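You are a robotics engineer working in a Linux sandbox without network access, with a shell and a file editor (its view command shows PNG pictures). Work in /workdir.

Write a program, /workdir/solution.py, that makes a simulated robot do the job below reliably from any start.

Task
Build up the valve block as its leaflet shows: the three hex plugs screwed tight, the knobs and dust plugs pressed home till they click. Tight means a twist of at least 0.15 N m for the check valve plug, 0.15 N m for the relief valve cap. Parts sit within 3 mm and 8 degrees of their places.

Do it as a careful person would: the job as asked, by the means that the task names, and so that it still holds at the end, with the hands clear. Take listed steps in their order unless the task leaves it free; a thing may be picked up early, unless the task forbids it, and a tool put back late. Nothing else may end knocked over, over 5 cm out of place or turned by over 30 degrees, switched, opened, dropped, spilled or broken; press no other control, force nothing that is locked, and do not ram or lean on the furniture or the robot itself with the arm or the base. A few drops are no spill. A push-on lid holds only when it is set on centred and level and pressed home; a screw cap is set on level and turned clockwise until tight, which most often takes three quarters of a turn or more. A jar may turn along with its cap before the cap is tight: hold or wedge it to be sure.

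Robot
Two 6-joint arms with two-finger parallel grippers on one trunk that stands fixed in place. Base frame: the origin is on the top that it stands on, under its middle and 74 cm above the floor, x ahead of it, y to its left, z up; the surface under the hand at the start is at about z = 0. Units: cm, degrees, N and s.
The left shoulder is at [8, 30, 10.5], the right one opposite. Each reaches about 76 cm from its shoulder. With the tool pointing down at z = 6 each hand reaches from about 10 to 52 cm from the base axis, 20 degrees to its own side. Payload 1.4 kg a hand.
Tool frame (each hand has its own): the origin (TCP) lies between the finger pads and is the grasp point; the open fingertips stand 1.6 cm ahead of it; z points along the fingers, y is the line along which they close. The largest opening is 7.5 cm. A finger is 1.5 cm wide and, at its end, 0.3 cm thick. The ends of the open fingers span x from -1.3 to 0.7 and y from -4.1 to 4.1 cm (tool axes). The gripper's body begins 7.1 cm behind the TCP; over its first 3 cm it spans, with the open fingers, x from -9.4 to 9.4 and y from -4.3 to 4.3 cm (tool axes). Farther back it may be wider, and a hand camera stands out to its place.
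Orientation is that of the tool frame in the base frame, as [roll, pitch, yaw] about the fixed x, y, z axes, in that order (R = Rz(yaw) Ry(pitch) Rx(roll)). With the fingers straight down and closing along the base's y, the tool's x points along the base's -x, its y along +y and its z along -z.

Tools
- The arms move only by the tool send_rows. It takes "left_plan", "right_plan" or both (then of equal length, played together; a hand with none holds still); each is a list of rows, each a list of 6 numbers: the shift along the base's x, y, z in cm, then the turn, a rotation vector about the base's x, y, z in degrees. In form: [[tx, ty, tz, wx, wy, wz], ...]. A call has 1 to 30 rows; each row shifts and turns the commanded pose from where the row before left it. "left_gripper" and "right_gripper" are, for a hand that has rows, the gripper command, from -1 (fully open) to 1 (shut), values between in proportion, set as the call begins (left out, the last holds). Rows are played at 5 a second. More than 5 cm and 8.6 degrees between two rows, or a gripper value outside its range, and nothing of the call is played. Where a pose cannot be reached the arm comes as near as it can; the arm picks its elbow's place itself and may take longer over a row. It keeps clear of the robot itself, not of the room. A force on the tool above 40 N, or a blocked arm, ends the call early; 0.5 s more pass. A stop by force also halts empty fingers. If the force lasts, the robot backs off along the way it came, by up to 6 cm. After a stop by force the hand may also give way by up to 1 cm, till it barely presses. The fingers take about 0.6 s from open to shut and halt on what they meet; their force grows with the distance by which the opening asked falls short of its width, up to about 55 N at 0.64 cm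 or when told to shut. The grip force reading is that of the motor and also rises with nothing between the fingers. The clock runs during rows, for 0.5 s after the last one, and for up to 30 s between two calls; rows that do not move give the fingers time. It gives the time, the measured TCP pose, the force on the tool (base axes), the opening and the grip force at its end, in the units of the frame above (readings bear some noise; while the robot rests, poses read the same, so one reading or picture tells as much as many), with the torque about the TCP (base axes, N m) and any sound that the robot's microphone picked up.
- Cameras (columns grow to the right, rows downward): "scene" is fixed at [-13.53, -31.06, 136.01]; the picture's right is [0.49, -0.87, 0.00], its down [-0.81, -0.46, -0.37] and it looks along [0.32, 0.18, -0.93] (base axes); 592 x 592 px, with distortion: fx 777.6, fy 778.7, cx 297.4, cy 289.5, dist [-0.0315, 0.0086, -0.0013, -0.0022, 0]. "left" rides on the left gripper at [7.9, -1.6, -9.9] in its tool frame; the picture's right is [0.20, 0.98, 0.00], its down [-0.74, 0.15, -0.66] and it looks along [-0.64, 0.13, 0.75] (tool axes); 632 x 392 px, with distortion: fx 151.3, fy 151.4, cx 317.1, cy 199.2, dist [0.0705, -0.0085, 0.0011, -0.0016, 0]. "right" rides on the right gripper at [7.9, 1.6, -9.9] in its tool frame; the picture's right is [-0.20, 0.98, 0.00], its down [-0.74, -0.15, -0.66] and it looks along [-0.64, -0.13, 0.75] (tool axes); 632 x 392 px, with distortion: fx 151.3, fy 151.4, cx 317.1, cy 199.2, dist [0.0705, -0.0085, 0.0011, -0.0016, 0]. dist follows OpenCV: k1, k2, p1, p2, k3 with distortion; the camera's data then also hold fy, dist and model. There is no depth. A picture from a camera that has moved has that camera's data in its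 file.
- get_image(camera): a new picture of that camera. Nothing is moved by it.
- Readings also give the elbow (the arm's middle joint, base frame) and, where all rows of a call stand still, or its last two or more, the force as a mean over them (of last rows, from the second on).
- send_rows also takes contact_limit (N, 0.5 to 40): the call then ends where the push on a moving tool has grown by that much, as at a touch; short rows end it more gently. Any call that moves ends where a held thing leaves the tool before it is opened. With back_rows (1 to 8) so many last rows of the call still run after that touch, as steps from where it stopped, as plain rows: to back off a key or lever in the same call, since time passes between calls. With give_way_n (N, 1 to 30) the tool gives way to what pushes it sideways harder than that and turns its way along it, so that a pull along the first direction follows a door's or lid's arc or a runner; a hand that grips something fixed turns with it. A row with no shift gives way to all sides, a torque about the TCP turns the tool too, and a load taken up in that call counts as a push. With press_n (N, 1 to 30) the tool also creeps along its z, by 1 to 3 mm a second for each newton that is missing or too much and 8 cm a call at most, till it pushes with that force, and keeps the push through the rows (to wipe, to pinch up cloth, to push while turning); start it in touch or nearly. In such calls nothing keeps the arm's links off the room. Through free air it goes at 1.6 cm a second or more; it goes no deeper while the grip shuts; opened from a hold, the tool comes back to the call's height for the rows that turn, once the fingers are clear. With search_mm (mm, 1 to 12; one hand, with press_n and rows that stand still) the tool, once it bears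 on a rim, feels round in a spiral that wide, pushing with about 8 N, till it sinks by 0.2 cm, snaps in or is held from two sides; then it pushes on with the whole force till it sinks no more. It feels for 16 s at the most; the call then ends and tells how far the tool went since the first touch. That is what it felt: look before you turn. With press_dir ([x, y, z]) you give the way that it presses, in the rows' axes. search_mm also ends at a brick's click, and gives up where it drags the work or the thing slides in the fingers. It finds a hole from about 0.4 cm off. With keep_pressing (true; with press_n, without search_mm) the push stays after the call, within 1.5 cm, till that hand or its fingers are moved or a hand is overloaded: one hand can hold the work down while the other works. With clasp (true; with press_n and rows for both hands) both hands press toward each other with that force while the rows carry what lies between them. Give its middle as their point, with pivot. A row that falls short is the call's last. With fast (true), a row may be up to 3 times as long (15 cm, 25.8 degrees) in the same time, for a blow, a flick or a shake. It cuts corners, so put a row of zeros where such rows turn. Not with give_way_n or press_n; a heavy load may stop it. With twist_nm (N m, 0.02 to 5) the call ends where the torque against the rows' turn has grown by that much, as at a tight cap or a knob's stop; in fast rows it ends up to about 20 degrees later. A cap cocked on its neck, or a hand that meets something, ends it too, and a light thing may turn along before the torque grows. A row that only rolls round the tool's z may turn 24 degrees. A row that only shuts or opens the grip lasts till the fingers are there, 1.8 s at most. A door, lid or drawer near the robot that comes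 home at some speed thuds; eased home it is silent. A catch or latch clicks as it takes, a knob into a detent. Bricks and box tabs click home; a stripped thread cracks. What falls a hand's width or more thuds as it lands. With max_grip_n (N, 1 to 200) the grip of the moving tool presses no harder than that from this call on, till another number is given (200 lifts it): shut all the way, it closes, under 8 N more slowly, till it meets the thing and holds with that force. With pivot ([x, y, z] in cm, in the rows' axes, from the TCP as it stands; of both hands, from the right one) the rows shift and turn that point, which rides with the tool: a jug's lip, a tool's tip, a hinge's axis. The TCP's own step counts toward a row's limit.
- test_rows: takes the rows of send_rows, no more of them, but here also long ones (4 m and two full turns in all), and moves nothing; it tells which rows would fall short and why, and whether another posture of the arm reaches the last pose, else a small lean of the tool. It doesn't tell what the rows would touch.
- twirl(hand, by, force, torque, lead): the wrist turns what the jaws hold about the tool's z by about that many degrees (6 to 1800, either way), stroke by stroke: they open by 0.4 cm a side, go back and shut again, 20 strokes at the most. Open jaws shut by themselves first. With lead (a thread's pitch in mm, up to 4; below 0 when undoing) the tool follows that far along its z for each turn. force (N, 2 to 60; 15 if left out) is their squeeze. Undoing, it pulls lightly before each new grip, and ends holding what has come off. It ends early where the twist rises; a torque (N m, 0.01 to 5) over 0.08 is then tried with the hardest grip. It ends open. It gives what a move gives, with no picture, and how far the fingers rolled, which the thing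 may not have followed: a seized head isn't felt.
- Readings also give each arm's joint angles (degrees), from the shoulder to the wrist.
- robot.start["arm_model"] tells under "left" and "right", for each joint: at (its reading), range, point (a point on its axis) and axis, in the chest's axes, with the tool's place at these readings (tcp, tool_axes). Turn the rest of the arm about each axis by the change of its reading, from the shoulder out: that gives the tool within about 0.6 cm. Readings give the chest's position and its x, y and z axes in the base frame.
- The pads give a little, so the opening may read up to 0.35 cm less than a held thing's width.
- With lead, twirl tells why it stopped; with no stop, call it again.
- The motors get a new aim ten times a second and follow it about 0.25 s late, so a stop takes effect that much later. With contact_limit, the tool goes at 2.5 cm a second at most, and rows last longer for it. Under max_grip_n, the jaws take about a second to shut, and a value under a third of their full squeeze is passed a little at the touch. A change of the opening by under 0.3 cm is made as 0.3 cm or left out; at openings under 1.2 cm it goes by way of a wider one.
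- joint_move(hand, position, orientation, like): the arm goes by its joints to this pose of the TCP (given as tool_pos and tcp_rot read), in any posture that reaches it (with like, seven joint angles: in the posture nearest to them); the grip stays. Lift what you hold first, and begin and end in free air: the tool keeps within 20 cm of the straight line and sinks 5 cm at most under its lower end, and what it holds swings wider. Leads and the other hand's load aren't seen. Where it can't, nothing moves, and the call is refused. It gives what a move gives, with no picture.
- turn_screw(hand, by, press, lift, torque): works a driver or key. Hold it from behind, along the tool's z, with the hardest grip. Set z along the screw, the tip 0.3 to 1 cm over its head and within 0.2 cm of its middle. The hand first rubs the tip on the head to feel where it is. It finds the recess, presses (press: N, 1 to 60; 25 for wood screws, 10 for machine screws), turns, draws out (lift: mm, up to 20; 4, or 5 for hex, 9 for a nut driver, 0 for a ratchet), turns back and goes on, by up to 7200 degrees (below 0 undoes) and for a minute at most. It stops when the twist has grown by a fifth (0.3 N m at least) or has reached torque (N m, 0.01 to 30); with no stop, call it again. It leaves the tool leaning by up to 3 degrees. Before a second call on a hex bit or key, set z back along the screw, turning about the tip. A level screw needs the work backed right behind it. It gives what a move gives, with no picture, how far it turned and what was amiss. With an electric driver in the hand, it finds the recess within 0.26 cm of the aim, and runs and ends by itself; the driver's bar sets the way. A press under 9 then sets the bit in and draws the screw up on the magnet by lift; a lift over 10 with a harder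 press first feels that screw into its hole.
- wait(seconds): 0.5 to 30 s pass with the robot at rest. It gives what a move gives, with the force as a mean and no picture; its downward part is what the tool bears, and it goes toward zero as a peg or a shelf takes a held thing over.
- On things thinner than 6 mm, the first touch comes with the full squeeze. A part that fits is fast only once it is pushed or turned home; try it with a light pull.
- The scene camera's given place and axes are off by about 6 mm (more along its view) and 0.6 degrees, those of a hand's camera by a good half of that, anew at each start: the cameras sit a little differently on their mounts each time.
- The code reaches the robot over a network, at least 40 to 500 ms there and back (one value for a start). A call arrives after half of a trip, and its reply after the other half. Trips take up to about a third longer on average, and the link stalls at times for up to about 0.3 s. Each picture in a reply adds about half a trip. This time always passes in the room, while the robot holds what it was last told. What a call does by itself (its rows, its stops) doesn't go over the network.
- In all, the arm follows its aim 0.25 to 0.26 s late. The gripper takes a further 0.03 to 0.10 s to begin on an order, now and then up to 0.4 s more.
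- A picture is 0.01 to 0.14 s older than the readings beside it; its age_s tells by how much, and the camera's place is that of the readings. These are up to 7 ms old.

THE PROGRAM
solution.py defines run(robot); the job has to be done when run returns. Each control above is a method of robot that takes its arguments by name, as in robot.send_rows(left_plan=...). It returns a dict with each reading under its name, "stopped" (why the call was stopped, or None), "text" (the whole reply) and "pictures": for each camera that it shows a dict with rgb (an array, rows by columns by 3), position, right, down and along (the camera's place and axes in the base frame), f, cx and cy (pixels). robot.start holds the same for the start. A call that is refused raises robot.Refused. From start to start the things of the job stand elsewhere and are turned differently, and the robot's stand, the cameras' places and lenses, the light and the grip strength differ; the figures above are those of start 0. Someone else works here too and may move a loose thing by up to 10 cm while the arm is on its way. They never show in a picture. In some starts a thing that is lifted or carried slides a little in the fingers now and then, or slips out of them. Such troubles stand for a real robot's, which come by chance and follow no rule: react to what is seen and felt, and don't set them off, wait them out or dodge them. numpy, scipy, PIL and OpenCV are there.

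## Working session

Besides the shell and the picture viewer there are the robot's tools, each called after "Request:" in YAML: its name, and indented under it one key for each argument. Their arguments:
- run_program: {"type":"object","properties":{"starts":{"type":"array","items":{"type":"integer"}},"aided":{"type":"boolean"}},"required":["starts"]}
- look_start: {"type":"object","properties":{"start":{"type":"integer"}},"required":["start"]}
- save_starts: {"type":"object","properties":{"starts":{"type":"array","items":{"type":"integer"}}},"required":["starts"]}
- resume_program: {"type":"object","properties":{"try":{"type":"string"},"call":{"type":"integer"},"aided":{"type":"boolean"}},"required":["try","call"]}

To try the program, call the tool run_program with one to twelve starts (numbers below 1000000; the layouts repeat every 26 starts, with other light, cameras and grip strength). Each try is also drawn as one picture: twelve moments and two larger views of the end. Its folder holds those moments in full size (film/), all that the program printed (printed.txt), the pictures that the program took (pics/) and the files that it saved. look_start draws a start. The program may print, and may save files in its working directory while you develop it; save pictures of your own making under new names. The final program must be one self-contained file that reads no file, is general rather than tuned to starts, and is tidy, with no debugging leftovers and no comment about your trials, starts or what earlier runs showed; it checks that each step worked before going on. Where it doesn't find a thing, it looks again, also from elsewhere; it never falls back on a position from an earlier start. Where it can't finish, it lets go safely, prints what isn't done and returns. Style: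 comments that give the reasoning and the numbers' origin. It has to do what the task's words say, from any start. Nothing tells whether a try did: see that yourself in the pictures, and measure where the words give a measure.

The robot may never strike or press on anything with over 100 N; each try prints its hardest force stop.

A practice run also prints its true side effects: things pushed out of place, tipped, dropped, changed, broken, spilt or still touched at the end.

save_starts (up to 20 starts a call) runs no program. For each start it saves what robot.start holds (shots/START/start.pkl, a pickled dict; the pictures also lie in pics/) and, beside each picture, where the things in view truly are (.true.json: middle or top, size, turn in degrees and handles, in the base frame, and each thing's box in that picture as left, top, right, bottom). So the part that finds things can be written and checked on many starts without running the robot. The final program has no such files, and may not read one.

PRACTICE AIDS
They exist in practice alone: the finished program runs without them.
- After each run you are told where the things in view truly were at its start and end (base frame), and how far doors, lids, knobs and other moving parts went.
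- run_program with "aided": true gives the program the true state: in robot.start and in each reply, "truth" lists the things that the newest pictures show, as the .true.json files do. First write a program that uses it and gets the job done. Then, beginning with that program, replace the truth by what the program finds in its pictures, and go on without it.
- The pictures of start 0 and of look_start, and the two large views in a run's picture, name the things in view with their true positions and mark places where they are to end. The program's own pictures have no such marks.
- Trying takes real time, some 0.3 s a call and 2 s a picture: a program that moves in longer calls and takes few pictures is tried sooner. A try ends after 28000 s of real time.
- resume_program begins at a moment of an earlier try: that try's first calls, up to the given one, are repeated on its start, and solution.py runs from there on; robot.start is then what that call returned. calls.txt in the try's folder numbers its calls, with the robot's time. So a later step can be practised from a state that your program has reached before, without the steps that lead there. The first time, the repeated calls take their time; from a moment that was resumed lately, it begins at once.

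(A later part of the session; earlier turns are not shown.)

```bash
cd /workdir && cat src/70_handle.py src/80_job.py
```

```text
# ---------------------------------------------------------------------------------------------
# Taking parts, standing them up and handing them on
# ---------------------------------------------------------------------------------------------

BITE = 0.45  # the fingertips end this far past the point at which they pinch
TILTS = np.array([0, 12, -12, 24, -24, 34, -34, 43])  # beyond these the hand meets the bench
HEADINGS = np.arange(0, 360, 10)

Grip = namedtuple("Grip", "arm point axes joints opening direct")


def tips_beyond(axes, way):
    """How far the fingertips' corners reach that way, from the point at which they pinch."""
    corners = np.array([[x, 0, BITE + 0.15] for x in (FRONT, FINGER[0, 1])])
    return (corners @ transposed(axes) @ way).max(-1)


def grip_poses(part, askew):
    """Tool poses that take a part, as [style, heading]; in a style it sits alike in the hand.

    An O-ring would fold if squeezed across, so it is taken by its cord, with the hand rolled
    to bring one finger under its outside. A lying part is taken across its axis, unless it is
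    only to be drawn out of a corner, askew.
    """
    kind = part.kind
    if kind in RINGS:
        rolls = (25, -25) if part.perched else (0,)
        axes = np.array([aimed(HEADINGS, tilt, roll) for tilt in (0, 14, -14, 26) for roll in rolls])
        side = np.resize([-1, 1], len(axes))[:, None, None]
        cord = part.centre + (kind.radius - 0.37) * side * unit(axes[..., 1] * [1, 1, 0])
        return cord - (TIP - 0.1) * axes[..., 2], axes
    headings = HEADINGS
    if abs(part.axis[2]) < 0.99 and not askew:
        headings = np.degrees(np.arctan2(part.axis[1], part.axis[0])) + np.array([0, 180])
    axes = aimed(headings, TILTS[:, None])
    heights = np.full(axes.shape[:2], kind.length / 2 if askew else kind.waist)
    if kind.hem and not askew:
        heights = np.where(axes[..., 2] @ part.axis < 0.1, np.minimum(
            kind.hem + tips_beyond(axes, -part.axis), kind.length + 0.1), kind.length / 2)
    pinch = part.at(heights)
    pinch[..., 2] = np.maximum(pinch[..., 2], part.foot + 0.15 + tips_beyond(axes, -UP))
    return pinch - (TIP - BITE) * axes[..., 2], axes


def awkward(arm, joints):
    """A cost that prefers postures with the wrist near the middle of its range."""
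    return np.abs(joints[..., 5]) / 100 + np.abs(joints[..., 4] - 90) / 60


class Handler(Bench):
    """Finds a part and ends up holding it upright in a hand that can bring it to its seat."""

    def __init__(self, robot):
        super().__init__(robot)
        self.finder = Finder(self.room)

    # -- planning

    def usable(self, arm, points, axes, opening, skip=(), rise=2.5, margin=3.0):
        """Joint angles at tool poses and straight above them, and the least gap on the way."""
        gaps, joints = np.full(len(points), -9.0), np.zeros((len(points), 2, 6))
        good = (axes[:, 2, 2] < -0.5) & (norm((points - arm.base)[:, :2]) < 62)
        if good.any():
            low, reached = arm.solve(points[good], axes[good], margin=margin)
            joints[good, 0] = low
            good[good] = reached
        if good.any():
            high, reached = arm.solve(points[good] + rise * UP, axes[good], joints[good, 0], margin)
            joints[good, 1] = high
            good[good] = reached
        if good.any():
            way = np.concatenate([joints[good], joints[good].mean(1, keepdims=True)], 1)
            gaps[good] = self.room.clearance(arm, way, opening, skip=skip).min(1)
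        return joints, gaps

    def first_reachable(self, arm, joints, order):
        """The first of these that the robot can take; near its own foot it has to be asked."""
        for i in order[:12]:
            if norm((arm.pose(joints[i, 0])[0] - arm.base)[:2]) > 19 or arm.can_reach(joints[i, ::-1]):
                return i
        return None

    def put_poses(self, arm, held, seat, margin=3.0):
        """Tool axes and postures that hold a part over its seat, spun about it, best first."""
        tool = np.array([0.0, 1.0, 0.0])
        tool = unit(tool - (tool @ held.axis) * held.axis)
        axes = turn(np.outer(HEADINGS, UP)) @ np.array([np.cross(tool, held.axis), tool, held.axis])
        points = seat.point(seat.aim) - axes @ held.at(0)
        # The gaps are judged with the fingertips just clear of the block.
        tips = hand_balls(held.kind.width, arm.side)[:6]
        lowest = (points[:, None] + tips[:, :3] @ transposed(axes))[..., 2].min() - 0.15
        lift = max(TOP + 0.1 - lowest, 0)
        joints, gaps = self.usable(arm, points + lift * UP, axes, held.kind.width + 0.6, (),
                                   max(seat.rim, 0) + 2.0 - seat.aim - lift, margin)
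        cost = awkward(arm, joints[:, 0]) + norm(joints[:, 1] - arm.joints) / 400
        cost -= np.minimum(gaps, 0.5)
        order = [i for i in cost.argsort() if gaps[i] > 0]
        return axes[order], joints[order]

    def plan_grip(self, part, seat, like=None):
        """The best way to take a part: straight to its seat, or else on to a free place."""
        upright = part.axis[2] > 0.99
        for room, askew in ((1.3, False), (0.7, False), (0.7, True)):
            if askew and (upright or part.kind in RINGS):
                break
            width = part.kind.width if upright else 2 * part.kind.radius
            if askew:
                width = 2 * np.hypot(part.kind.radius, part.kind.length / 3)
            opening = 0.5 + room if part.kind in RINGS else width + room
            grip = self.best_grip(part, seat, opening, askew, like)
            if grip is not None:
                return grip
        raise Trouble(f"there is no way to take the {part.kind.name}")

    def best_grip(self, part, seat, opening, askew, like):
        upright, options = part.axis[2] > 0.99, []
        ways = [part.axis] + [-part.axis] * (part.kind.reversible and not upright)
        for arm, axis in product(self.able, ways):
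            posed = copy.copy(part)
            posed.axis = axis
            points, axes = grip_poses(posed, askew)
            styles = np.repeat(np.arange(len(points)), points.shape[1])
            points, axes = points.reshape(-1, 3), axes.reshape(-1, 3, 3)
            keep = np.ones(len(points), bool)
            if like is not None:  # the hand is there already
                keep = (norm(turn_of(axes @ like.axes.T)) < 11) & (arm is like.arm)
            points, axes, styles = points[keep], axes[keep], styles[keep]
            joints, gaps = self.usable(arm, points, axes, opening, [part])
            eyes = points + 2.5 * UP + axes @ arm.nominal_eye
            blind = meets_box(eyes, unit(part.centre - eyes), norm(part.centre - eyes),
                              self.block.origin * [1, 1, 0], self.block.axes,
                              np.r_[BLOCK_HALF, TOP] + 0.6) & (part.foot < TOP - 1)
            left = tilt_of(apply(aimed(0, np.arange(-36, 46, 3)), (axis @ axes)[:, None])).min(1)
            cost = (tilt_of(-axes[..., 2]) / 15 + awkward(arm, joints[:, 0]) + 1.5 * blind
                    - 2 * np.minimum(gaps, 0.6) + norm(part.centre - arm.base) / 30
                    + (0 if upright else left / 4))
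            options += [(cost[i], arm, posed, styles[i], points[i], axes[i], joints[i])
                        for i in np.flatnonzero(gaps > (0.03 if part.kind in RINGS else 0.1))]
        options.sort(key=lambda option: option[0])
        fits = {}
        for direct in (True, False) if upright else (False,):
            asked = 0
            for _, arm, posed, style, point, axes, joints in options:
                if direct and (arm, style) not in fits:
                    puts = self.put_poses(arm, posed.seen_from(point, axes), seat, 4.5)[1]
                    fits[arm, style] = len(puts) > 1
                if (not direct or fits[arm, style]) and asked < 25:
                    asked += 1
                    if self.first_reachable(arm, joints[None], [0]) is not None:
                        part.axis = posed.axis
                        return Grip(arm, point, axes, joints, opening, direct)
        return None

    def free_places(self, giver, seat):
        """Places on the bench with room all round, best for the hand nearest to the seat."""
        x, y = np.meshgrid(np.arange(11, 45, 2.0), np.arange(-42, 43, 2.0) + self.block.origin[1])
        places = np.c_[x.ravel(), y.ravel(), np.zeros(x.size)]
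        room = np.min([box_distance(places + UP, *box) - 2 * (box[2][2] > 5)
                       for box in self.room.boxes()]
                      + [rod_distance(places + UP, *rod) for rod in self.room.rods()], axis=0)
        taker = min(self.able, key=lambda arm: norm(arm.base - seat.point(0)))
        cost = -np.minimum(room, 6) + norm(places - giver.pose()[0]) / 20
        for arm in (giver, taker):
            cost += np.maximum(np.abs(norm(places - arm.base) - 29) - 6, 0) * 0.6
        return places[[i for i in cost.argsort() if room[i] > 2.5]]

    # -- doing

    def take(self, grip, part):
        """From above the part: down, shut, and up again with it."""
        arm, kind = grip.arm, part.kind
        ring = kind in RINGS
        arm.slide(grip.point + (1.2 if ring else 0.8) * UP, grip.axes, speed=6.0, rest=3,
                  opening=grip.opening)
        stop = grip.point + 0.5 * ring * UP  # the last bit presses on the O-ring's peg
        arm.slide(stop, grip.axes, speed=4.0, rest=3)
        arm.settle(stop, grip.axes, 0.08, height=0.13)
        if ring:
            arm.slide(grip.point, grip.axes, speed=2.0, rest=3, free=False)
        held = part.seen_from(*arm.pose())
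        arm.hold(7, 0.0, max_grip_n=kind.squeeze)
        # The pads give by about 0.1 cm; a hexagon may be held by its corners.
        least, most = (0.25, 0.85) if ring else (kind.width - 0.4, 1.1 * kind.width + 0.1)
        if part.axis[2] < 0.99:
            least, most = 0.6 * kind.width, grip.opening - 0.2
        if not least < arm.width < most:
            found = arm.width
            self.release(arm, grip.opening)
            self.finder.forget(part)
            raise Trouble(f"the fingers shut to {found} cm, which is no {kind.name}")
        if not ring:  # the pads have pushed it to the middle, and square to them
            held.centre[1], held.axis = 0, unit(held.axis * [1, 0, 1])
        arm.load, arm.held_width = held, arm.width
        self.finder.forget(part)
        arm.follow(grip.joints[1:], speed=5.0, rest=3, free=False)
        arm.load = self.finder.in_hand(arm, self.snap(arm))

    def release(self, arm, opening=None, rise=2.5):
        arm.load = None
        arm.hold(4, opening or arm.width + 0.7, max_grip_n=200)
        arm.rise(rise)

    def set_down(self, arm, seat):
        """Puts the held part on a free place, as upright as the hand can tilt it.

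        From 15 degrees a part rights itself. A knob that is still far from that would roll
        back, so it is rested in one of the block's ports, which holds it as it is.
        """
        held, kind = arm.load, arm.load.kind
        axes = aimed(HEADINGS[::2], np.arange(-46, 50, 5)[:, None], 0).reshape(-1, 3, 3)
        if kind in RINGS:
            side = unit(np.cross(held.axis, [1, 0, 0]))
            axes = turn(np.outer(HEADINGS, UP)) @ np.array([np.cross(side, held.axis), side, held.axis])
        tilts = tilt_of(axes @ held.axis)
        axes, tilts = (values[tilts < tilts.min() + 22] for values in (axes, tilts))
        cupped = kind is KNOB and tilts.min() > 22
        if cupped:  # a ball of 1.4 cm in a hole of 1.03 cm
            places = self.block.point(list(PORTS.values())) + 0.97 * UP
            points = places[:, None] - axes @ held.at(kind.waist)
        else:
            places = self.free_places(arm, seat)[:40:4]
            points = places[:, None] - axes @ held.centre + np.outer(
                kind.depth(axes @ held.axis) + 0.03, UP)
        count = len(places)
        points, axes, tilts = points.reshape(-1, 3), np.tile(axes, (count, 1, 1)), np.tile(tilts, count)
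        joints, gaps = self.usable(arm, points + 0.1 * UP, axes, arm.width + 0.7)
        cost = (np.maximum(tilts, 2) / 3 + awkward(arm, joints[:, 0])
                + np.repeat(np.arange(count), len(tilts) // max(count, 1)) / 4)
        i = self.first_reachable(arm, joints, [i for i in cost.argsort() if gaps[i] > 0])
        if i is None:
            raise Trouble(f"there is no place for the {kind.name}")
        self.travel(arm, joints[i, 1])
        arm.slide(points[i] + 0.5 * UP, axes[i], speed=5.0, rest=3)
        arm.settle(points[i] + 0.4 * UP, axes[i], 0.12)
        arm.slide(points[i] - 0.1 * UP, axes[i], speed=2.0, rest=3, free=False)
        part = held.posed(points[i], axes[i])
        part.gain = part.match = 2.0
        part.perched = cupped
        self.finder.finds.append({kind: part})
        self.release(arm, arm.width + 1.2)
        self.finder.share_out()

    def search(self, kind, near=None):
        """Looks round a place, then all over the bench, till one more part of that kind shows."""
        def known():
            return sum(part.kind is kind for part in self.room.parts)

        before = known()
        for middle, radius in ((near, 13), (near, 26), (None, np.inf)):
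            if near is not None or middle is None:
                for view in self.survey(middle, radius):
                    self.finder.discover([view])
                    if known() > before:
                        return

    def fetch(self, seat):
        """Gives the arm that holds the seat's part, upright and within reach of the seat."""
        kind = seat.kind
        for _ in range(14):
            parts = [part for part in self.room.parts if part.kind is kind]
            if not parts:
                self.search(kind)
                if not any(part.kind is kind for part in self.room.parts):
                    break
                continue
            # Of a pair, the left one goes to the left seat.
            part = max(parts, key=lambda part: part.centre[1] * seat.bore[1])
            grip = self.plan_grip(part, seat)
            self.travel(grip.arm, grip.joints[1], grip.opening)
            view = self.snap(grip.arm)
            if not self.finder.shows(view, part):
                view = self.look_at(part)
            fresh = self.finder.recheck(part, view) if self.finder.shows(view, part) else part
            if fresh is None:
                self.finder.discover([view])
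                if sum(other.kind is kind for other in self.room.parts) < len(parts):
                    self.search(kind, part.centre)
                continue
            if fresh.kind is not kind or norm(fresh.centre - part.centre) > 1.2:
                continue
            try:
                grip = self.plan_grip(fresh, seat, grip)
            except Trouble:
                continue
            self.travel(grip.arm, grip.joints[1], grip.opening, rest=1)
            self.take(grip, fresh)
            if grip.direct:
                return grip.arm
            self.set_down(grip.arm, seat)
        raise Trouble(f"no {kind.name} could be taken")
# ---------------------------------------------------------------------------------------------
# The job
# ---------------------------------------------------------------------------------------------


class Seat:
    """Where a part goes. Heights are those of the part's lower end over the block's top.

    A part that misses its hole stops at the rim, one that is commanded to the aim and gets
    below enough is in, and rest is where it ends up. Readings of a touch are 0.2 cm too deep.
    """

    def __init__(self, block, kind, bore, rim, aim, enough, rest):
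        self.block, self.kind, self.bore = block, kind, bore
        self.rim, self.aim, self.enough, self.rest = rim, aim, enough, rest

    def point(self, height):
        return self.block.point(self.bore) + height * UP

    def part(self, height=None):
        height = self.rest if height is None else height
        return Part(self.kind, self.point(height + self.kind.length / 2))


# The leaflet's steps 2 to 9: part, bores, and the heights rim, aim, enough and rest.
LEAFLET = [
    (POPPET, [RELIEF_BORE], -0.5, -1.15, -0.75, -5.9),
    (BALL, CHECK_BORES, -0.2, -0.55, -0.2, -4.95),
    (RELIEF_SPRING, [RELIEF_BORE], -SEAT, -1.7, -1.2, -4.05),
    (CHECK_SPRING, CHECK_BORES, -SEAT, -1.5, -1.1, -3.4),
    (RELIEF_RING, [RELIEF_BORE], 0.2, -0.15, 0.4, -0.5),
    (CHECK_RING, CHECK_BORES, 0.2, -0.15, 0.4, -0.5),
    (RELIEF_CAP, [RELIEF_BORE], 0.05, -1.2, -0.65, -1.3),
    (CHECK_PLUG, CHECK_BORES, 0.05, -1.2, -0.65, -1.3),
    (RETURN_SPRING, SPOOL_BORES, 0.0, -1.1, -0.65, -5.9),
    (SPOOL, SPOOL_BORES, 0.0, -3.2, -0.65, -3.65),
    (KNOB, SPOOL_BORES, 4.05, 3.1, 3.5, 2.85),
    (DUST_PLUGS["red"], [PORTS["red"]], 0.0, -1.0, -0.6, -1.0),
    (DUST_PLUGS["blue"], [PORTS["blue"]], 0.0, -1.0, -0.6, -1.0)]

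# Where to try when a part misses its hole, along the tool's x and y. Holes take a part from
# about 0.15 cm off, and the pads tell its y better than the camera tells its x.
HOPS = [(0, 0), (0.2, 0), (-0.2, 0), (0, 0.18), (0, -0.18), (0.4, 0), (-0.4, 0),
        (0.2, 0.2), (-0.2, -0.2), (0.2, -0.2), (-0.2, 0.2)]


class Job(Handler):
    def sight_block(self, arm):
        """A view with its camera's pose fitted to the block, and the view as the joints put it."""
        view = self.snap(arm)
        hidden = view.hidden.copy()
        held = [arm.load.posed(*arm.pose())] if arm.load else []
        for part in [part for part in self.room.fitted if part.at(part.kind.length)[2] > TOP] + held:
            outline = part.points(part.kind.rings + [0, 0.15]).reshape(-1, 3)
            fill_hull(hidden, view.pixel(outline[outline[:, 2] > TOP - 3] + 0.0))
        fitted, agree, share = self.block.fit(view, hidden)
        return (fitted if agree >= 40 and share > 0.4 else view), view

    def hover(self, arm, seat):
        """Holds the part over its seat. Gives the tool's axes and the arm's error there."""
        axes, joints = self.put_poses(arm, arm.load, seat, 2.0)
        i = self.first_reachable(arm, joints, range(len(joints)))
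        if i is None:
            raise Trouble(f"the {seat.kind.name} cannot be brought to its seat in this grip")
        self.travel(arm, joints[i, 1])
        arm.slide(seat.point(max(seat.rim, 0) + 1.2) - axes[i] @ arm.load.at(0), axes[i],
                  speed=5.0, rest=4)
        fitted, view = self.sight_block(arm)
        end = arm.load.posed(*arm.pose()).at(0)
        return axes[i], fitted.eye + fitted.axes @ view.axes.T @ (end - view.eye) - end

    def lower(self, arm, seat):
        """Lowers the held part into its hole, trying round about where it meets the rim."""
        axes, error = self.hover(arm, seat)
        end = arm.load.at(0)
        side = unit(axes[:, 1] * [1, 1, 0])

        def pose(height, hop):
            return seat.point(height) - axes @ end - error + np.array(hop) @ [np.cross(side, UP), side]

        for hop in HOPS:
            arm.slide(pose(seat.rim + 0.6, hop), axes, speed=4.0, rest=2, free=False)
            arm.slide(pose(seat.rim + 0.25, hop), axes, speed=3.0, rest=3)
            arm.settle(pose(seat.rim + 0.25, hop), axes, 0.05, end, 0.2)
            arm.slide(pose(max(seat.aim, seat.rim - 1.2), hop), axes, speed=2.5, rest=3, free=False)
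            if self.height(arm, error) < seat.enough:
                if seat.aim < seat.rim - 1.3:
                    arm.slide(pose(seat.aim, hop), axes, speed=3.0, rest=3, free=False)
                return error
        raise Trouble(f"the {seat.kind.name} does not go in")

    @staticmethod
    def height(arm, error):
        return arm.load.posed(*arm.pose()).at(0)[2] + error[2] - TOP

    def press_home(self, arm, seat):
        """Presses in steps till the click; push fits here take up to about 25 N."""
        joints = arm.joints
        for force in (8, 14, 20, 26, 31, 35):
            arm.push(joints, force)
            if arm.reply.get("heard"):
                break
        heard = bool(arm.reply.get("heard"))
        arm.follow([joints], speed=6.0, free=False)
        if not heard:
            raise Trouble(f"the {seat.kind.name} did not click")

    def tighten(self, seat):
        """Screws a plug in by strokes of whole flats, with a new grip for each."""
        kind, options = seat.kind, []
        opening, angles = 2 * kind.radius + 0.6, np.arange(-180, 181, 10)
        point = seat.point(0.85 + TIP + 0.15)  # the fingertips just over the flange
        for arm in self.able:
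            outward = np.degrees(np.arctan2(*(point - arm.base)[1::-1]))
            joints, gaps = self.usable(arm, np.tile(point, (len(angles), 1)), aimed(outward + angles),
                                       opening, self.room.fitted[-1:], 1.8)
            for first, flats in product(range(len(angles)), (1, 2, 3)):
                span = slice(first, first + 6 * flats + 1)
                if first + 6 * flats < len(angles) and gaps[span].min() > 0.1:
                    options.append((awkward(arm, joints[span, 0]).max() - 2 * flats
                                    + 0.5 * (norm(arm.joints - arm.home) < 20),
                                    arm, outward + angles[span][::-1], joints[span][::-1]))
        options.sort(key=lambda option: option[0])
        for _, arm, headings, joints in options[:30]:
            if norm((point - arm.base)[:2]) > 21 or arm.can_reach([joints[0, 1], *joints[::2, 0]]):
                break
        else:
            raise Trouble(f"the {kind.name} cannot be turned")
        self.travel(arm, joints[0, 1], opening)
        fitted, view = self.sight_block(arm)
        point = point - (fitted.eye + fitted.axes @ view.axes.T @ (point - view.eye) - point)
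        turned = 0
        while turned < 2000:
            arm.slide(point, aimed(headings[0]), speed=5.0, rest=3)
            arm.settle(point, aimed(headings[0]), 0.12, height=0.15)
            arm.hold(6, 0.0, max_grip_n=20)
            if not kind.width - 0.5 < arm.width < kind.width + 0.45:
                raise Trouble(f"the fingers do not hold the {kind.name}'s head")
            for heading in headings[3::3]:
                turned += 30
                free = arm.slide(point - 0.15 * UP, aimed(heading), speed=8.0, rest=2, free=False,
                                 twist_nm=0.3)
                if (not free or abs(self.twist(arm)) > 0.22) and self.is_tight(arm):
                    self.release(arm, opening)
                    return turned
            arm.hold(4, opening, max_grip_n=200)
            for heading in headings[::-6][1:-1]:
                arm.slide(point, aimed(heading), speed=15.0, rest=0)
        raise Trouble(f"the {kind.name} does not get tight")

    @staticmethod
    def twist(arm):
        return arm.reply[arm.hand + "_torque"][2]

    def is_tight(self, arm):
        """Turns on gently. The wrist's friction is about 0.1 N m of what the torque reads."""
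        point, axes = arm.pose()
        for angle in range(2, 21, 2):
            arm.slide(point, turn(-angle * UP) @ axes, speed=8.0, rest=3, free=False)
            if self.twist(arm) > 0.36:
                return True
        return False

    def fit(self, seat):
        """Builds one part in."""
        arm = self.fetch(seat)
        self.lower(arm, seat)
        if seat.kind is KNOB or seat.kind in DUST_PLUGS.values():
            self.press_home(arm, seat)
        self.release(arm, rise=4.0 if seat.kind is SPOOL else 2.5)
        self.sight_block(arm)
        self.room.fitted.append(seat.part())
        self.finder.loose[seat.kind] -= 1
        self.finder.share_out()

    def recover(self, seat, trouble):
        """Gets both hands empty and clear, and looks for a part that has fallen."""
        for arm in self.able:
            if arm.load is not None and isinstance(trouble, Dropped):
                place = arm.load.posed(*arm.pose()).centre
                self.release(arm, 3.0, 1.5)
                self.search(seat.kind, place)
            elif arm.load is not None:
                arm.rise(2.5)
                self.set_down(arm, seat)

    def persist(self, step, seat):
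        trouble = None
        for _ in range(7):
            try:
                if trouble is not None:
                    self.recover(seat, trouble)
                return step(seat)
            except Trouble as new:
                trouble = new
        raise trouble

    def prepare(self):
        self.bearings()
        views = self.views + list(self.survey(views=self.views))
        find_furniture(self.room, views)
        self.finder.look_in_trays(views)
        self.finder.discover(views)
        self.seats = [Seat(self.block, kind, bore, *heights)
                      for kind, bores, *heights in LEAFLET for bore in bores]

    def build(self):
        while self.seats:
            seat = self.seats[0]
            self.persist(self.fit, seat)
            if seat.kind in (CHECK_PLUG, RELIEF_CAP):
                self.persist(self.tighten, seat)
            self.seats.pop(0)

    def stand_back(self):
        for arm in self.arms:
            if arm.load is not None:
                self.release(arm)
            self.travel(arm, arm.home)


def run(robot):
    job = Job(robot)
    try:
        job.prepare()
        job.build()
        print("The valve block is built up.")
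    except Trouble as trouble:
        print("Not done:", trouble)
    job.stand_back()
```

```bash
cd /workdir && cat src/30_block.py src/40_parts.py
```

```text
# ---------------------------------------------------------------------------------------------
# The block, and the calibration of the hands against it
# ---------------------------------------------------------------------------------------------

# The block's frame: origin in the middle of its top, y along its length toward the red port.
# All sizes were measured in the hand cameras' pictures.
TOP = 6.5
BLOCK_HALF = np.array([5.19, 11.79])
CHECK_BORES = [np.array([-2.4, y, 0.0]) for y in (6.6, -6.6)]
RELIEF_BORE = np.array([-2.4, 0.0, 0.0])
SPOOL_BORES = [np.array([2.7, y, 0.0]) for y in (3.3, -3.3)]
PORTS = {"red": np.array([2.7, 9.5, 0.0]), "blue": np.array([2.7, -9.5, 0.0])}
SEAT = 0.52  # depth of the O-ring seats round the three valve bores
# Weights of red, green and blue. Metal and the fingers stand out from the brown bench by hue.
CHANNELS = dict(light=np.ones(3) / 3, dark=-np.ones(3) / 3, red=[1, -1, 0], blue=[-1, 0, 1],
                metal=[-7 / 6, 1 / 3, 11 / 6], finger=[-5 / 6, -1 / 3, 1 / 6], wood=[1, 1, -1.5])


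def channel(view, name):
    """The picture as one number a pixel, which is high on what the name says."""
    if name not in view.cache:
        view.cache[name] = view.rgb @ np.float32(CHANNELS[name])
    return view.cache[name]


class Outline:
    """Points on a thing's edges, with each edge's direction, its outside and its channel."""

    def __init__(self):
        self.points, self.along, self.outward = (np.zeros((0, 3)) for _ in range(3))
        self.channels = np.zeros(0, str)

    def add(self, points, along, outward, name):
        self.points = np.vstack([self.points, points])
        self.along = np.vstack([self.along, np.broadcast_to(along, points.shape)])
        self.outward = np.vstack([self.outward, np.broadcast_to(outward, points.shape)])
        self.channels = np.r_[self.channels, [name] * len(points)]

    def posed(self, origin, axes):
        other = copy.copy(self)
        other.points = origin + self.points @ axes.T
        other.along, other.outward = self.along @ axes.T, self.outward @ axes.T
        return other

    def search(self, view, reach):
        """For each point the edge within reach (px) across it: its pixel, normal and contrast."""
        pixels = view.pixel(self.points)
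        along = view.pixel(self.points + 0.02 * self.along) - pixels
        normal = unit(np.c_[along[:, 1], -along[:, 0]])
        outward = view.pixel(self.points + 0.05 * self.outward) - pixels
        normal *= np.sign((outward * normal).sum(1))[:, None]
        steps = np.arange(-reach - 1, reach + 1.01, 0.25)
        track = pixels[:, None] + normal[:, None] * steps[:, None]
        profile = np.zeros(track.shape[:2])
        for name in set(self.channels):
            profile[self.channels == name] = sample(channel(view, name),
                                                    track[self.channels == name])
        fall, steps = profile[:, :-6] - profile[:, 6:], steps[3:-3]
        contrast = fall / (sample(channel(view, "light"), track)[:, 3:-3] + 15)
        best = (contrast * np.exp(-0.5 * (steps / reach) ** 2)).argmax(1)
        each = np.arange(len(best))
        for _ in range(4):  # climb to the slope's own peak
            best = np.clip(best, 1, len(steps) - 2)
            best = best + np.sign(fall[each, best + 1] - fall[each, best - 1]).astype(int) * (
                np.maximum(fall[each, best + 1], fall[each, best - 1]) > fall[each, best])
        best = np.clip(best, 1, len(steps) - 2)
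        before, peak, after = (fall[each, best + i] for i in (-1, 0, 1))
        fine = np.clip(0.5 * (before - after) / np.minimum(before - 2 * peak + after, -1e-6), -1, 1)
        return pixels + normal * (steps[best] + 0.25 * fine)[:, None], normal, contrast[each, best]


def block_outline():
    outline, ring = Outline(), circle(24)
    tangent = np.cross(UP, ring)
    for name, port in PORTS.items():
        outline.add(port + 1.55 * ring, tangent, ring, name)
        outline.add(port + 1.03 * ring, tangent, -ring, name)
    for bore in SPOOL_BORES:
        outline.add(bore - 0.1 * UP + 0.83 * ring, tangent, ring, "dark")
    for bore, radius in zip(CHECK_BORES + [RELIEF_BORE], (1.05, 1.05, 1.25)):
        outline.add(bore - SEAT * UP + radius * ring, tangent, ring, "dark")
    for across, count in ((0, 40), (1, 20)):
        normal, along = np.eye(3)[across], np.eye(3)[1 - across]
        run = np.linspace(-1, 1, count)[:, None] * (BLOCK_HALF[1 - across] - 0.5) * along
        for sign in (-1, 1):
            outline.add(run + sign * BLOCK_HALF[across] * normal, along, sign * normal, "metal")
    outline.points[:, 2] -= 0.1 + 0.013 * outline.points[:, 0]  # where the edges' middles show
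    return outline


def finger_outline(opening):
    """The fingers' edges as the hand's own camera sees them, in the tool frame."""
    def front_edge(z, sign):
        return np.c_[FRONT + 0.028 * (TIP - z), sign * (opening / 2 + finger_at(z)[1]), z]

    def back_edge(z, sign):
        flare = np.interp(-z, [-0.5, 1.0, 2.5], [-0.035, 0.02, 0.11])
        return np.c_[finger_at(z)[0], sign * (opening / 2 + flare), z]

    outline = Outline()
    for sign in (-1, 1):
        z = np.linspace(1.3, -4.2, 24)
        outline.add(front_edge(z, sign), (front_edge(z + 0.02, sign) - front_edge(z, sign)) * 50,
                    [0, sign, 0], "finger")
        outline.add(np.tile([0.61, sign * (opening / 2 + 0.1), 1.57], (3, 1)), [0, 1, 0], UP,
                    "finger")
        if opening > 4.5:  # only then does the camera look at both inner faces
            z = np.linspace(1.3, -2.4, 14)
            outline.add(back_edge(z, sign), (back_edge(z + 0.02, sign) - back_edge(z, sign)) * 50,
                        [0, -sign, 0], "finger")
    return outline


def fill_hull(mask, pixels):
    hull = cv2.convexHull(np.clip(pixels, -2000, 2000).astype(np.float32))
    cv2.fillConvexPoly(mask, np.round(hull * 16).astype(np.int32), 1, shift=4)


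def hand_mask(arm, opening, grow=2):
    """The pixels of a hand camera that its own hand covers."""
    local = arm.in_tool(arm.lens)
    mask = np.zeros(local.rgb.shape[:2], np.uint8)
    for sign in (-1, 1):
        levels = [[[x, sign * (opening / 2 + y), z] for x in (FRONT + 0.028 * (TIP - z), back)
                   for y in (0, thick)] for z, back, thick in FINGER]
        for upper, lower in zip(levels, levels[1:]):
            fill_hull(mask, local.pixel(upper + lower))
    fill_hull(mask, local.pixel([[x, y, z] for x in (1.0, -9.4) for y in (-6.2, 6.2)
                                 for z in (-5.4, -9.0, -13.0)]))
    return cv2.dilate(mask, np.ones((2 * grow + 1,) * 2, np.uint8)) if grow else mask


def lookup(mask, pixels):
    """A mask's values at pixels; pixels outside take the nearest border's."""
    index = np.clip(np.round(pixels).astype(int), 0, np.array(mask.shape[1::-1]) - 1)
    return mask[index[..., 1], index[..., 0]]


class Block:
    """The block's pose, and the fit of a camera's pose to its edges."""

    OUTLINE = block_outline()

    def __init__(self, x, y, heading):
        self.place(x, y, heading)

    def place(self, x, y, heading):
        self.origin, self.heading = np.array([x, y, TOP]), heading
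        self.axes = turn([0, 0, heading])
        self.outline = self.OUTLINE.posed(self.origin, self.axes)

    def point(self, local):
        return self.origin + np.asarray(local) @ self.axes.T

    def local(self, point):
        return (np.asarray(point) - self.origin) @ self.axes

    def in_sight(self, view, hidden=None):
        """Which outline points the view can show; a seat's rim hides the near side of a bore."""
        points = self.outline.points
        seen = view.holds(points)
        if hidden is not None:
            seen &= lookup(hidden, view.pixel(points)) == 0
        toward = (view.eye - points) / np.maximum(view.eye[2] - points[:, 2:], 0.1)
        slant = (toward * self.outline.outward).sum(1)
        return seen & ~((points[:, 2] < TOP - 0.4) & (slant > 0.8))

    def fit(self, view, hidden=None, reaches=(4, 2.5, 1.5), spread=(0.15, 0.4)):
        """Moves the camera till the outline lies on the picture's edges.

        spread is how far (cm, degrees) its pose may be off. Gives the moved view, the number
        of points that agree to 0.7 px, and their share of those in sight.
        """
        start, step = view, np.zeros(6)
        scale = np.repeat(spread, 3)
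        for reach in reaches:
            seen = self.in_sight(view, hidden)
            found, normal, contrast = self.outline.search(view, reach)
            use = seen & (contrast > 0.08)
            if use.sum() < 30:
                return start, 0, 0.0
            points, found, normal = self.outline.points[use], found[use], normal[use]

            def misfit(trial):
                off = ((start.moved(trial, start.eye).pixel(points) - found) * normal).sum(1)
                soft = reach / 5
                return np.r_[np.sign(off) * soft * np.sqrt(np.log1p((off / soft) ** 2)),
                             0.5 * trial / scale]

            step = least_squares(misfit, step, x_scale=scale, max_nfev=12).x
            view = start.moved(step, start.eye)
        agree = int((np.abs(((view.pixel(points) - found) * normal).sum(1)) < 0.7).sum())
        return view, agree, agree / seen.sum()


def blobs(mask, least):
    count, _, stats, centres = cv2.connectedComponentsWithStats(mask.astype(np.uint8))
    return [centres[i] for i in range(1, count) if stats[i, cv2.CC_STAT_AREA] >= least]


def spot_block(view, hidden=None):
    """The block as this view's camera pose puts it, or None.

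    Each red and blue spot about as far apart as the ports is tried against the whole outline.
    """
    light = channel(view, "light") + 15
    spots = {}
    for name, level in (("red", 0.5), ("blue", 0.25)):
        mask = cv2.morphologyEx((channel(view, name) / light > level).astype(np.uint8),
                                cv2.MORPH_CLOSE, np.ones((3, 3), np.uint8))
        places = [view.ground(centre, TOP) for centre in blobs(mask, 12)]
        spots[name] = [place for place in places if 5 < place[0] < 45]
    best, most = None, 0
    for red in spots["red"]:
        for blue in spots["blue"]:
            if abs(norm(red - blue) - norm(PORTS["red"] - PORTS["blue"])) > 3.5:
                continue
            heading = np.degrees(np.arctan2(blue[0] - red[0], red[1] - blue[1]))
            middle = (red + blue) / 2 - turn([0, 0, heading]) @ [PORTS["red"][0], 0, 0]
            block = Block(*middle[:2], heading)
            fitted, agree, share = block.fit(view, hidden, (7, 5, 3, 2, 1.5), (1.0, 2.0))
            if share > 0.5 and agree > max(most, 130):
                best, most = (block, fitted), agree
    return best


def fit_mount(arm, views):
    """Finds how the camera sits on its mount from the fingers' edges in its pictures.

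    The mounts scatter by about 0.25 cm across the view, 0.5 cm along it and 0.25 degrees.
    """
    scale = np.array([0.25, 0.25, 0.55, 0.25, 0.25, 0.25])
    outlines = [finger_outline(view.opening) for view in views]

    def contrast(mount):
        total = 0.0
        for view, outline in zip(views, outlines):
            local = arm.in_tool(view, mount)
            pixels = local.pixel(outline.points)
            out = 2.0 * unit(local.pixel(outline.points + 0.05 * outline.outward) - pixels)
            inner, outer = (-sample(channel(view, "finger"), pixels + s * out) for s in (-1, 1))
            total += np.clip((outer - inner) / (outer + inner + 10), -0.25, 0.25).sum()
        return total

    mount = max(([x, y, z, 0, 0, 0] for x in np.arange(-0.75, 0.8, 0.25)
                 for y in np.arange(-0.75, 0.8, 0.25) for z in np.arange(-1.2, 1.3, 0.4)),
                key=lambda trial: contrast(np.array(trial, float)))
    mount = np.array(mount, float)
    for reach in (5, 3, 2, 1.5):
        edges = [outline.search(arm.in_tool(view, mount), reach)
                 for view, outline in zip(views, outlines)]

        def misfit(trial):
            off = [((arm.in_tool(view, trial).pixel(outline.points) - found) * normal).sum(1)
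                   [strength > 0.15] for view, outline, (found, normal, strength)
                   in zip(views, outlines, edges)]
            return np.concatenate(off + [0.5 * trial / scale])

        mount = least_squares(misfit, mount, x_scale=scale, loss="cauchy", f_scale=reach / 4).x
    arm.mount = mount


def calibrate(arms, block, sightings):
    """Fits the arms' errors and the block's pose to all fitted views of the block.

    A sighting is (arm, motor angles, camera position and axes in the block's frame). An arm's
    errors are its joints' offsets and the TCP's shift in the rest posture. What is left after
    this fit is about 0.06 cm and 0.16 degrees.
    """
    # Their usual sizes: degrees at the wrist, but only millimetres at the TCP.
    usual = np.array([0.25, 0.35, 0.5, 2.5, 1.3, 4.0, 0.2, 0.2, 0.2])
    stacks = []
    for arm in arms:
        own = [sighting[1:] for sighting in sightings if sighting[0] is arm]
        stacks.append([np.array(column) for column in zip(*own)])

    def adopt(trial):
        for arm, errors in zip(arms, trial[3:].reshape(-1, 9)):
            arm.offsets, arm.shift = errors[:6], np.zeros(3)
            arm.shift = arm.rest_point + errors[6:] - arm.pose(arm.rest + arm.offsets)[0]

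    def misfit(trial):
        adopt(trial)
        origin, axes = np.r_[trial[:2], TOP], turn([0, 0, trial[2]])
        parts = [(trial[3:].reshape(-1, 9) / usual).ravel()]
        for arm, stack in zip(arms, stacks):
            if stack:
                motors, eyes, looks = stack
                eye, look = arm.camera(motors + arm.offsets)
                far = np.maximum(norm(eyes) / 18, 1)[:, None] ** 2
                parts.append(((origin + eyes @ axes.T - eye) / (0.08 * far)).ravel())
                parts.append((turn_of(axes @ looks @ transposed(look)) / (0.22 * far)).ravel())
        return np.concatenate(parts)

    guess = np.concatenate([block.origin[:2], [block.heading]] + [
        np.r_[arm.offsets, arm.pose(arm.rest + arm.offsets)[0] - arm.rest_point] for arm in arms])
    found = least_squares(misfit, guess, loss="soft_l1", f_scale=2.0).x
    block.place(*found[:3])
    adopt(found)
# ---------------------------------------------------------------------------------------------
# The parts, and how they show in a picture
# ---------------------------------------------------------------------------------------------


def arc(radius, centre, low, high, steps=9):
    """Rings (height, radius) of a ball's zone between two latitudes."""
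    angle = np.radians(np.linspace(low, high, steps))
    return list(zip(centre + radius * np.sin(angle), radius * np.cos(angle)))


def stack(*drums):
    """Cylinders (top, radius) that stand on each other."""
    feet = [0] + [top for top, _ in drums]
    return [[(foot, radius), (top, radius)] for foot, (top, radius) in zip(feet, drums)]


def coil(radius, length):
    return dict(pieces=stack((length, radius)), rests=(0, 90), reversible=True, waist=length / 2,
                hole=[(0, radius - 0.2), (length, radius - 0.2)], faint=0.35, squeeze=12)


def torus(radius):
    cord = arc(0.28, 0.28, -90, 90, 5)
    return dict(pieces=[[(z, radius - 0.3 + r) for z, r in cord]], rests=(0,), reversible=True,
                hole=[(z, radius - 0.3 - r) for z, r in cord], waist=0.28, faint=0.3, squeeze=14)


class Kind:
    """A kind of part. All are round: convex pieces, each given by rings (height, radius).

    Heights count from the part's lower end as it is built in. rests are the tilts of its axis
    at which it can lie on a level surface. The pads take it at its waist; while it stands, the
    fingertips go down to its hem, if it has one, as what is below that goes into the block.
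    faint is the share of its silhouette that may fail to show its colour. Polished steel
    mirrors the bench, and looks grey only in its gleam, where it faces up.
    """

    def __init__(self, name, colour, count, pieces, rests, waist, hem=None, hole=(),
                 reversible=False, faint=0.5, gleam=(), squeeze=30):
        self.name, self.colour, self.count = name, colour, count
        self.pieces = [np.array(piece, float) for piece in pieces]
        self.rings = np.vstack(self.pieces)
        self.hole, self.gleam = np.array(hole, float), [np.array(piece, float) for piece in gleam]
        self.length, self.radius = self.rings.max(0)
        self.rests, self.reversible, self.faint = rests, reversible, faint
        self.waist, self.hem, self.squeeze = waist, hem, squeeze
        self.width = 2 * max(np.interp(waist, *piece.T, left=0, right=0) for piece in self.pieces)

    def depth(self, axis):
        """How far the part reaches below its middle when its axis points that way."""
        rise = np.asarray(axis)[..., 2:]
        return ((self.length / 2 - self.rings[:, 0]) * rise
                + self.rings[:, 1] * np.sqrt(np.maximum(1 - rise ** 2, 0))).max(-1)

    def resting_axes(self):
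        axes = []
        for tilt in np.radians(self.rests):
            count = 1 if np.sin(tilt) < 0.01 else 12
            around = circle(count)[:6 if self.reversible else None]
            axes += list(np.sin(tilt) * around + np.cos(tilt) * UP)
        return axes


BALL = Kind("steel ball", "steel", 2, [arc(0.95, 0.95, -90, 90)], (0,), 0.95, faint=0.35,
            gleam=[arc(0.68, 1.2, -90, 90)])
POPPET = Kind("relief poppet", "yellow", 1, [[(0, 0.55), (0.6, 1.15), (1.8, 1.15)]],
              (0, 46, 90, 180), 1.2, 0.95)
CHECK_SPRING = Kind("check spring", "yellow", 2, hem=1.3, **coil(0.9, 2.0))
RELIEF_SPRING = Kind("relief spring", "red", 1, hem=1.5, **coil(1.1, 2.7))
CHECK_RING = Kind("check valve o-ring", "rubber", 2, **torus(1.65))
RELIEF_RING = Kind("relief valve o-ring", "green", 1, **torus(1.85))
CHECK_PLUG = Kind("check valve plug", "steel", 2, stack((1.3, 0.95), (1.5, 1.8), (2.7, 1.45)),
                  (0, 55, 109, 180), 2.1, 1.75, faint=0.4)
RELIEF_CAP = Kind("relief valve cap", "yellow", 1, stack((1.3, 1.15), (1.5, 2.0), (3.2, 1.65)),
                  (0, 55, 103, 180), 2.4, 1.95)
RETURN_SPRING = Kind("return spring", "blue", 2, hem=1.15, **coil(0.7, 2.2))
SPOOL = Kind("valve spool", "steel", 2, stack((6.5, 0.78), (7.7, 0.38)), (90,), 5.5, 4.6,
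             faint=0.3, gleam=stack((6.3, 0), (6.5, 0.78), (7.7, 0.38))[1:])
KNOB = Kind("spool knob", "black", 2, [arc(1.4, 1.1, -52, 90)], (0,), 1.1, squeeze=50)
DUST_PLUGS = {
    colour: Kind(f"{colour} dust plug", colour, 1, stack((1.0, 0.72), (1.2, 1.2), (2.3, 0.84)),
                 (0, 64, 108, 180), 1.8, 1.45, squeeze=40)
    for colour in PORTS}
KINDS = [BALL, POPPET, CHECK_SPRING, RELIEF_SPRING, CHECK_RING, RELIEF_RING, CHECK_PLUG, RELIEF_CAP,
         RETURN_SPRING, SPOOL, KNOB, *DUST_PLUGS.values()]
RINGS = (CHECK_RING, RELIEF_RING)


def across(axis):
    """Two unit vectors square to an axis and to each other."""
    first = unit(np.cross(axis, [1.0, 0, 0] if abs(axis[0]) < 0.8 else [0, 1.0, 0]))
    return np.array([first, np.cross(axis, first)])


def tilt_of(axis):
    return np.degrees(np.arccos(np.clip(np.asarray(axis)[..., 2], -1, 1)))


class Part:
    """A part by its middle and its axis, in the base frame or, while held, in the tool frame."""

    ROUND = circle(20)[:, :2]

    def __init__(self, kind, centre, axis=UP):
        self.kind = kind
        self.centre, self.axis = np.array(centre, float), unit(np.array(axis, float))
        # What the pictures said of it: the views, its score in them and the share of a full one.
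        self.views, self.gain, self.match = [], 0.0, 0.0
        self.perched = False  # in a hole or on a peg, which fixes its height and its axis

    def at(self, height):
        """The point of its axis at that height above its lower end."""
        return self.centre + (np.asarray(height)[..., None] - self.kind.length / 2) * self.axis

    @property
    def foot(self):
        """The height of its lowest point."""
        return self.centre[2] - self.kind.depth(self.axis)

    def points(self, rings):
        spokes = self.ROUND @ across(self.axis)
        return self.at(rings[:, 0])[:, None] + rings[:, 1, None, None] * spokes

    def posed(self, origin, axes):
        return Part(self.kind, origin + axes @ self.centre, axes @ self.axis)

    def seen_from(self, origin, axes):
        return self.posed(-axes.T @ origin, axes.T)

    def rods(self):
        return [(self.at((piece[0, 0] + piece[-1, 0]) / 2), self.axis, piece[:, 1].max(),
                 (piece[-1, 0] - piece[0, 0]) / 2) for piece in self.kind.pieces]

    def balls(self):
        radius = min(self.kind.radius, self.kind.length / 2)
        heights = np.linspace(radius, self.kind.length - radius, 2 + int(self.kind.length / 2))
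        centres = self.at(heights)
        if self.kind in RINGS:
            centres = self.points(np.array([[radius, self.kind.radius - radius]]))[0, ::2]
        return np.c_[centres, np.full(len(centres), radius)]


def ramp(value, low, high):
    return np.clip((value - low) / (high - low), 0, 1)


def grown(image, size):
    return cv2.dilate(image, cv2.getStructuringElement(cv2.MORPH_ELLIPSE, (size, size)))


def log_colours(rgb):
    """Red over green, green over blue, and brightness, as logarithms."""
    red, green, blue = cv2.split(np.log(cv2.GaussianBlur(np.float32(rgb), (0, 0), 0.6) + 6))
    return cv2.merge([red - green, green - blue, green])


def surroundings(image):
    """The median over some 50 pixels of an image with values from 0 to 5.6."""
    coarse = cv2.resize(image * 45, None, fx=0.25, fy=0.25, interpolation=cv2.INTER_AREA)
    median = cv2.medianBlur(np.clip(coarse + 0.5, 0, 255).astype(np.uint8), 13)
    return cv2.resize(median.astype(np.float32), image.shape[::-1]) / 45


def colour_map(view, colour):
    """How surely each pixel has that colour, from 0 to 1.

    Hues count from the bench's brown in the same camera, which takes out the colour cast.
    Against that brown, wood is 0.1 yellower and anything grey has 0.45 less of both ratios.
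    """
    if "maps" not in view.cache:
        warm, sunny, light = cv2.split(log_colours(view.rgb) - np.float32([*view.arm.tint, 0]))

        def trimmed(hue, excess):
            """A blurred edge lies where a channel's excess, not its ratio, is down to half."""
            excess = np.maximum(excess, 0) * np.exp(light)
            return grown(hue, 5) * ramp(excess / (grown(excess, 5) + 1), 0.2, 0.6)

        yellow = trimmed(ramp(sunny - 0.8 * warm, 0.25, 0.55) * ramp(warm, -0.35, -0.2),
                         0.9 - np.exp(-sunny))
        maps = dict(red=trimmed(ramp(warm, 0.2, 0.5), np.exp(warm) - 1.05),
                    blue=trimmed(ramp(-sunny, 0.4, 0.65), np.exp(-sunny) - 1),
                    green=trimmed(np.minimum(ramp(-warm, 0.1, 0.35), ramp(sunny, -0.05, 0.1))
                                  * (1 - yellow), 1 - np.exp(warm)), yellow=yellow)
        # The fringe of a blue or green part passes through grey.
        plain = 1 - grown(np.maximum(maps["blue"], maps["green"]), 7)
        pale = -warm - sunny
        sheen = np.clip(surroundings(pale + 2) - 2, -0.05, 0.14)
        grey = ramp(pale - 0.8 * sheen, 0.06, 0.28) * plain
        lighter = light - surroundings(light)
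        dark = ramp(-lighter, 0.3, 0.8) * plain * ramp(pale, -0.3, -0.05)
        groove = cv2.morphologyEx(light, cv2.MORPH_BLACKHAT, np.ones((9, 9), np.uint8))
        maps.update(black=np.maximum(grey * (1 - ramp(lighter, 0.1, 0.5)), dark),
                    rubber=np.maximum(ramp(groove, 0.15, 0.5) * plain * ramp(pale, -0.3, -0.1), dark),
                    steel=grey * ramp(lighter, -0.8, -0.4),
                    pale=ramp(pale, 0.08, 0.25), wood=ramp(sunny, -0.02, 0.12))
        view.cache["maps"] = {name: np.uint8(255 * values) for name, values in maps.items()}
    return view.cache["maps"][colour] / np.float32(255)


def slopes(image):
    """Squared slopes of an image, over all its channels: with the angle doubled, and in size."""
    x, y = (np.atleast_3d(cv2.Sobel(image, cv2.CV_32F, *way, scale=1 / 8))
            for way in ((1, 0), (0, 1)))
    return (x * x - y * y).sum(2), 2 * (x * y).sum(2), (x * x + y * y).sum(2)


class Patch:
    """A small, straight-on, undistorted cut of a view round a point, to hold parts against.

    A part scores by its colour inside its silhouette and by edges along its outlines.
    """

    SLACK = 11  # cells by which a part is shifted about
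    BAND = 0.5  # a cm of outline counts as much as this many square cm of colour

    def __init__(self, view, centre, half, step):
        self.view, self.step = view, step
        self.range = norm(centre - view.eye)
        self.ray = (centre - view.eye) / self.range
        self.plane = across(self.ray)
        self.half = int(half / step) + self.SLACK
        grid = np.arange(-self.half, self.half + 1) * step
        self.points = centre + np.stack(np.meshgrid(grid, grid), -1) @ self.plane
        self.pixels = view.pixel(self.points).astype(np.float32)
        self.known = view.holds(self.points, 1).astype(np.float32)
        self.evidence = {}

    def cut(self, image):
        return cv2.remap(image, self.pixels, None, cv2.INTER_LINEAR,
                         borderMode=cv2.BORDER_REPLICATE)

    def project(self, points):
        way = points - self.view.eye
        scale = self.range / self.step / (way @ self.ray)
        return (way @ self.plane.T) * scale[..., None] + self.half

    def drawing(self, part, pieces):
        """Pieces of a part, with their sides at 1 and the end faces that show at 2."""
        def paint(rings, shade, canvas):
            corners = (self.project(part.points(rings)).reshape(-1, 2) * 3 + 1) * 16
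            hull = cv2.convexHull(np.round(corners).astype(np.int32))
            return cv2.fillConvexPoly(canvas, hull, shade, cv2.LINE_8, 4)

        kind, canvas = part.kind, np.zeros(3 * np.array(self.known.shape), np.uint8)
        order = 1 if part.axis @ self.ray < 0 else -1
        for piece in pieces[::order]:
            paint(piece, 100, canvas)
            if len(piece) < 5:  # the other pieces are rounded
                paint(piece[::order][-1:], 200, canvas)
        if len(kind.hole):
            paint(kind.hole[::order][-1:], 100, canvas)
            canvas *= np.maximum.reduce([paint(ring[None], 0, np.ones_like(canvas))
                                         for ring in kind.hole])
        return cv2.resize(canvas, self.known.shape, interpolation=cv2.INTER_AREA) / np.float32(100)

    def hide(self, part):
        self.known *= 1 - grown(np.minimum(self.drawing(part, part.kind.pieces), 1), 5)

    def clues(self, kind):
        """What each cell adds if it is inside the part, or on an outline that runs either way."""
        if "edges" not in self.evidence:
            along, slant, size = slopes(log_colours(self.cut(self.view.rgb)))
            scale = grown(size, 5) + (0.35 * self.step) ** 2
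            sure = 1 - grown(1 - self.known, 3)
            self.evidence["edges"] = [along / scale * sure, slant / scale * sure, -0.15 * sure]
        if kind not in self.evidence:
            share = (self.cut(colour_map(self.view, kind.colour)) - kind.faint) * self.known
            self.evidence[kind] = cv2.merge([share] + self.evidence["edges"]) * self.step ** 2
        return self.evidence[kind]

    def scores(self, part):
        """The part's score at each shift by whole cells, and the most that it could score."""
        kind = part.kind
        drawing = self.drawing(part, kind.pieces)
        coloured = self.drawing(part, kind.gleam) if kind.gleam else drawing
        along, slant, size = slopes(cv2.GaussianBlur(drawing, (0, 0), 0.5))
        weight = self.BAND / self.step * np.minimum(np.sqrt(size), 0.4) / (size + 1e-6)
        shape = cv2.merge([np.minimum(coloured, 1), along * weight, slant * weight, size * weight])
        inner = slice(self.SLACK, -self.SLACK)
        most = (shape * self.known[..., None]).sum((0, 1)) @ [1 - kind.faint, 0, 0, 0.5]
        return (cv2.matchTemplate(self.clues(kind), shape[inner, inner], cv2.TM_CCORR),
                most * self.step ** 2)


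def best_place(patches, part, shifts):
    """The part, moved by that one of the shifts at which it scores best in all patches."""
    total, most = np.zeros(len(shifts)), 1e-3
    for patch in patches:
        scores, full = patch.scores(part)
        if len(patches) > 1:  # views from far apart agree only to about 0.2 cm
            scores = (scores + 2 * grown(scores, 5)) / 3
        moves = patch.project(part.centre + shifts) - patch.project(part.centre) + patch.SLACK
        total += map_coordinates(scores, moves.T[::-1], order=3, mode="nearest")
        most += full
    found = Part(part.kind, part.centre + shifts[total.argmax()], part.axis)
    found.views = [patch.view for patch in patches]
    found.gain, found.match = total.max() / len(patches), total.max() / most
    return found


def square(half, step):
    """Level shifts that fill a square."""
    steps = np.arange(-half, half + step / 2, step)
    return np.array([[x, y, 0] for x in steps for y in steps])
```

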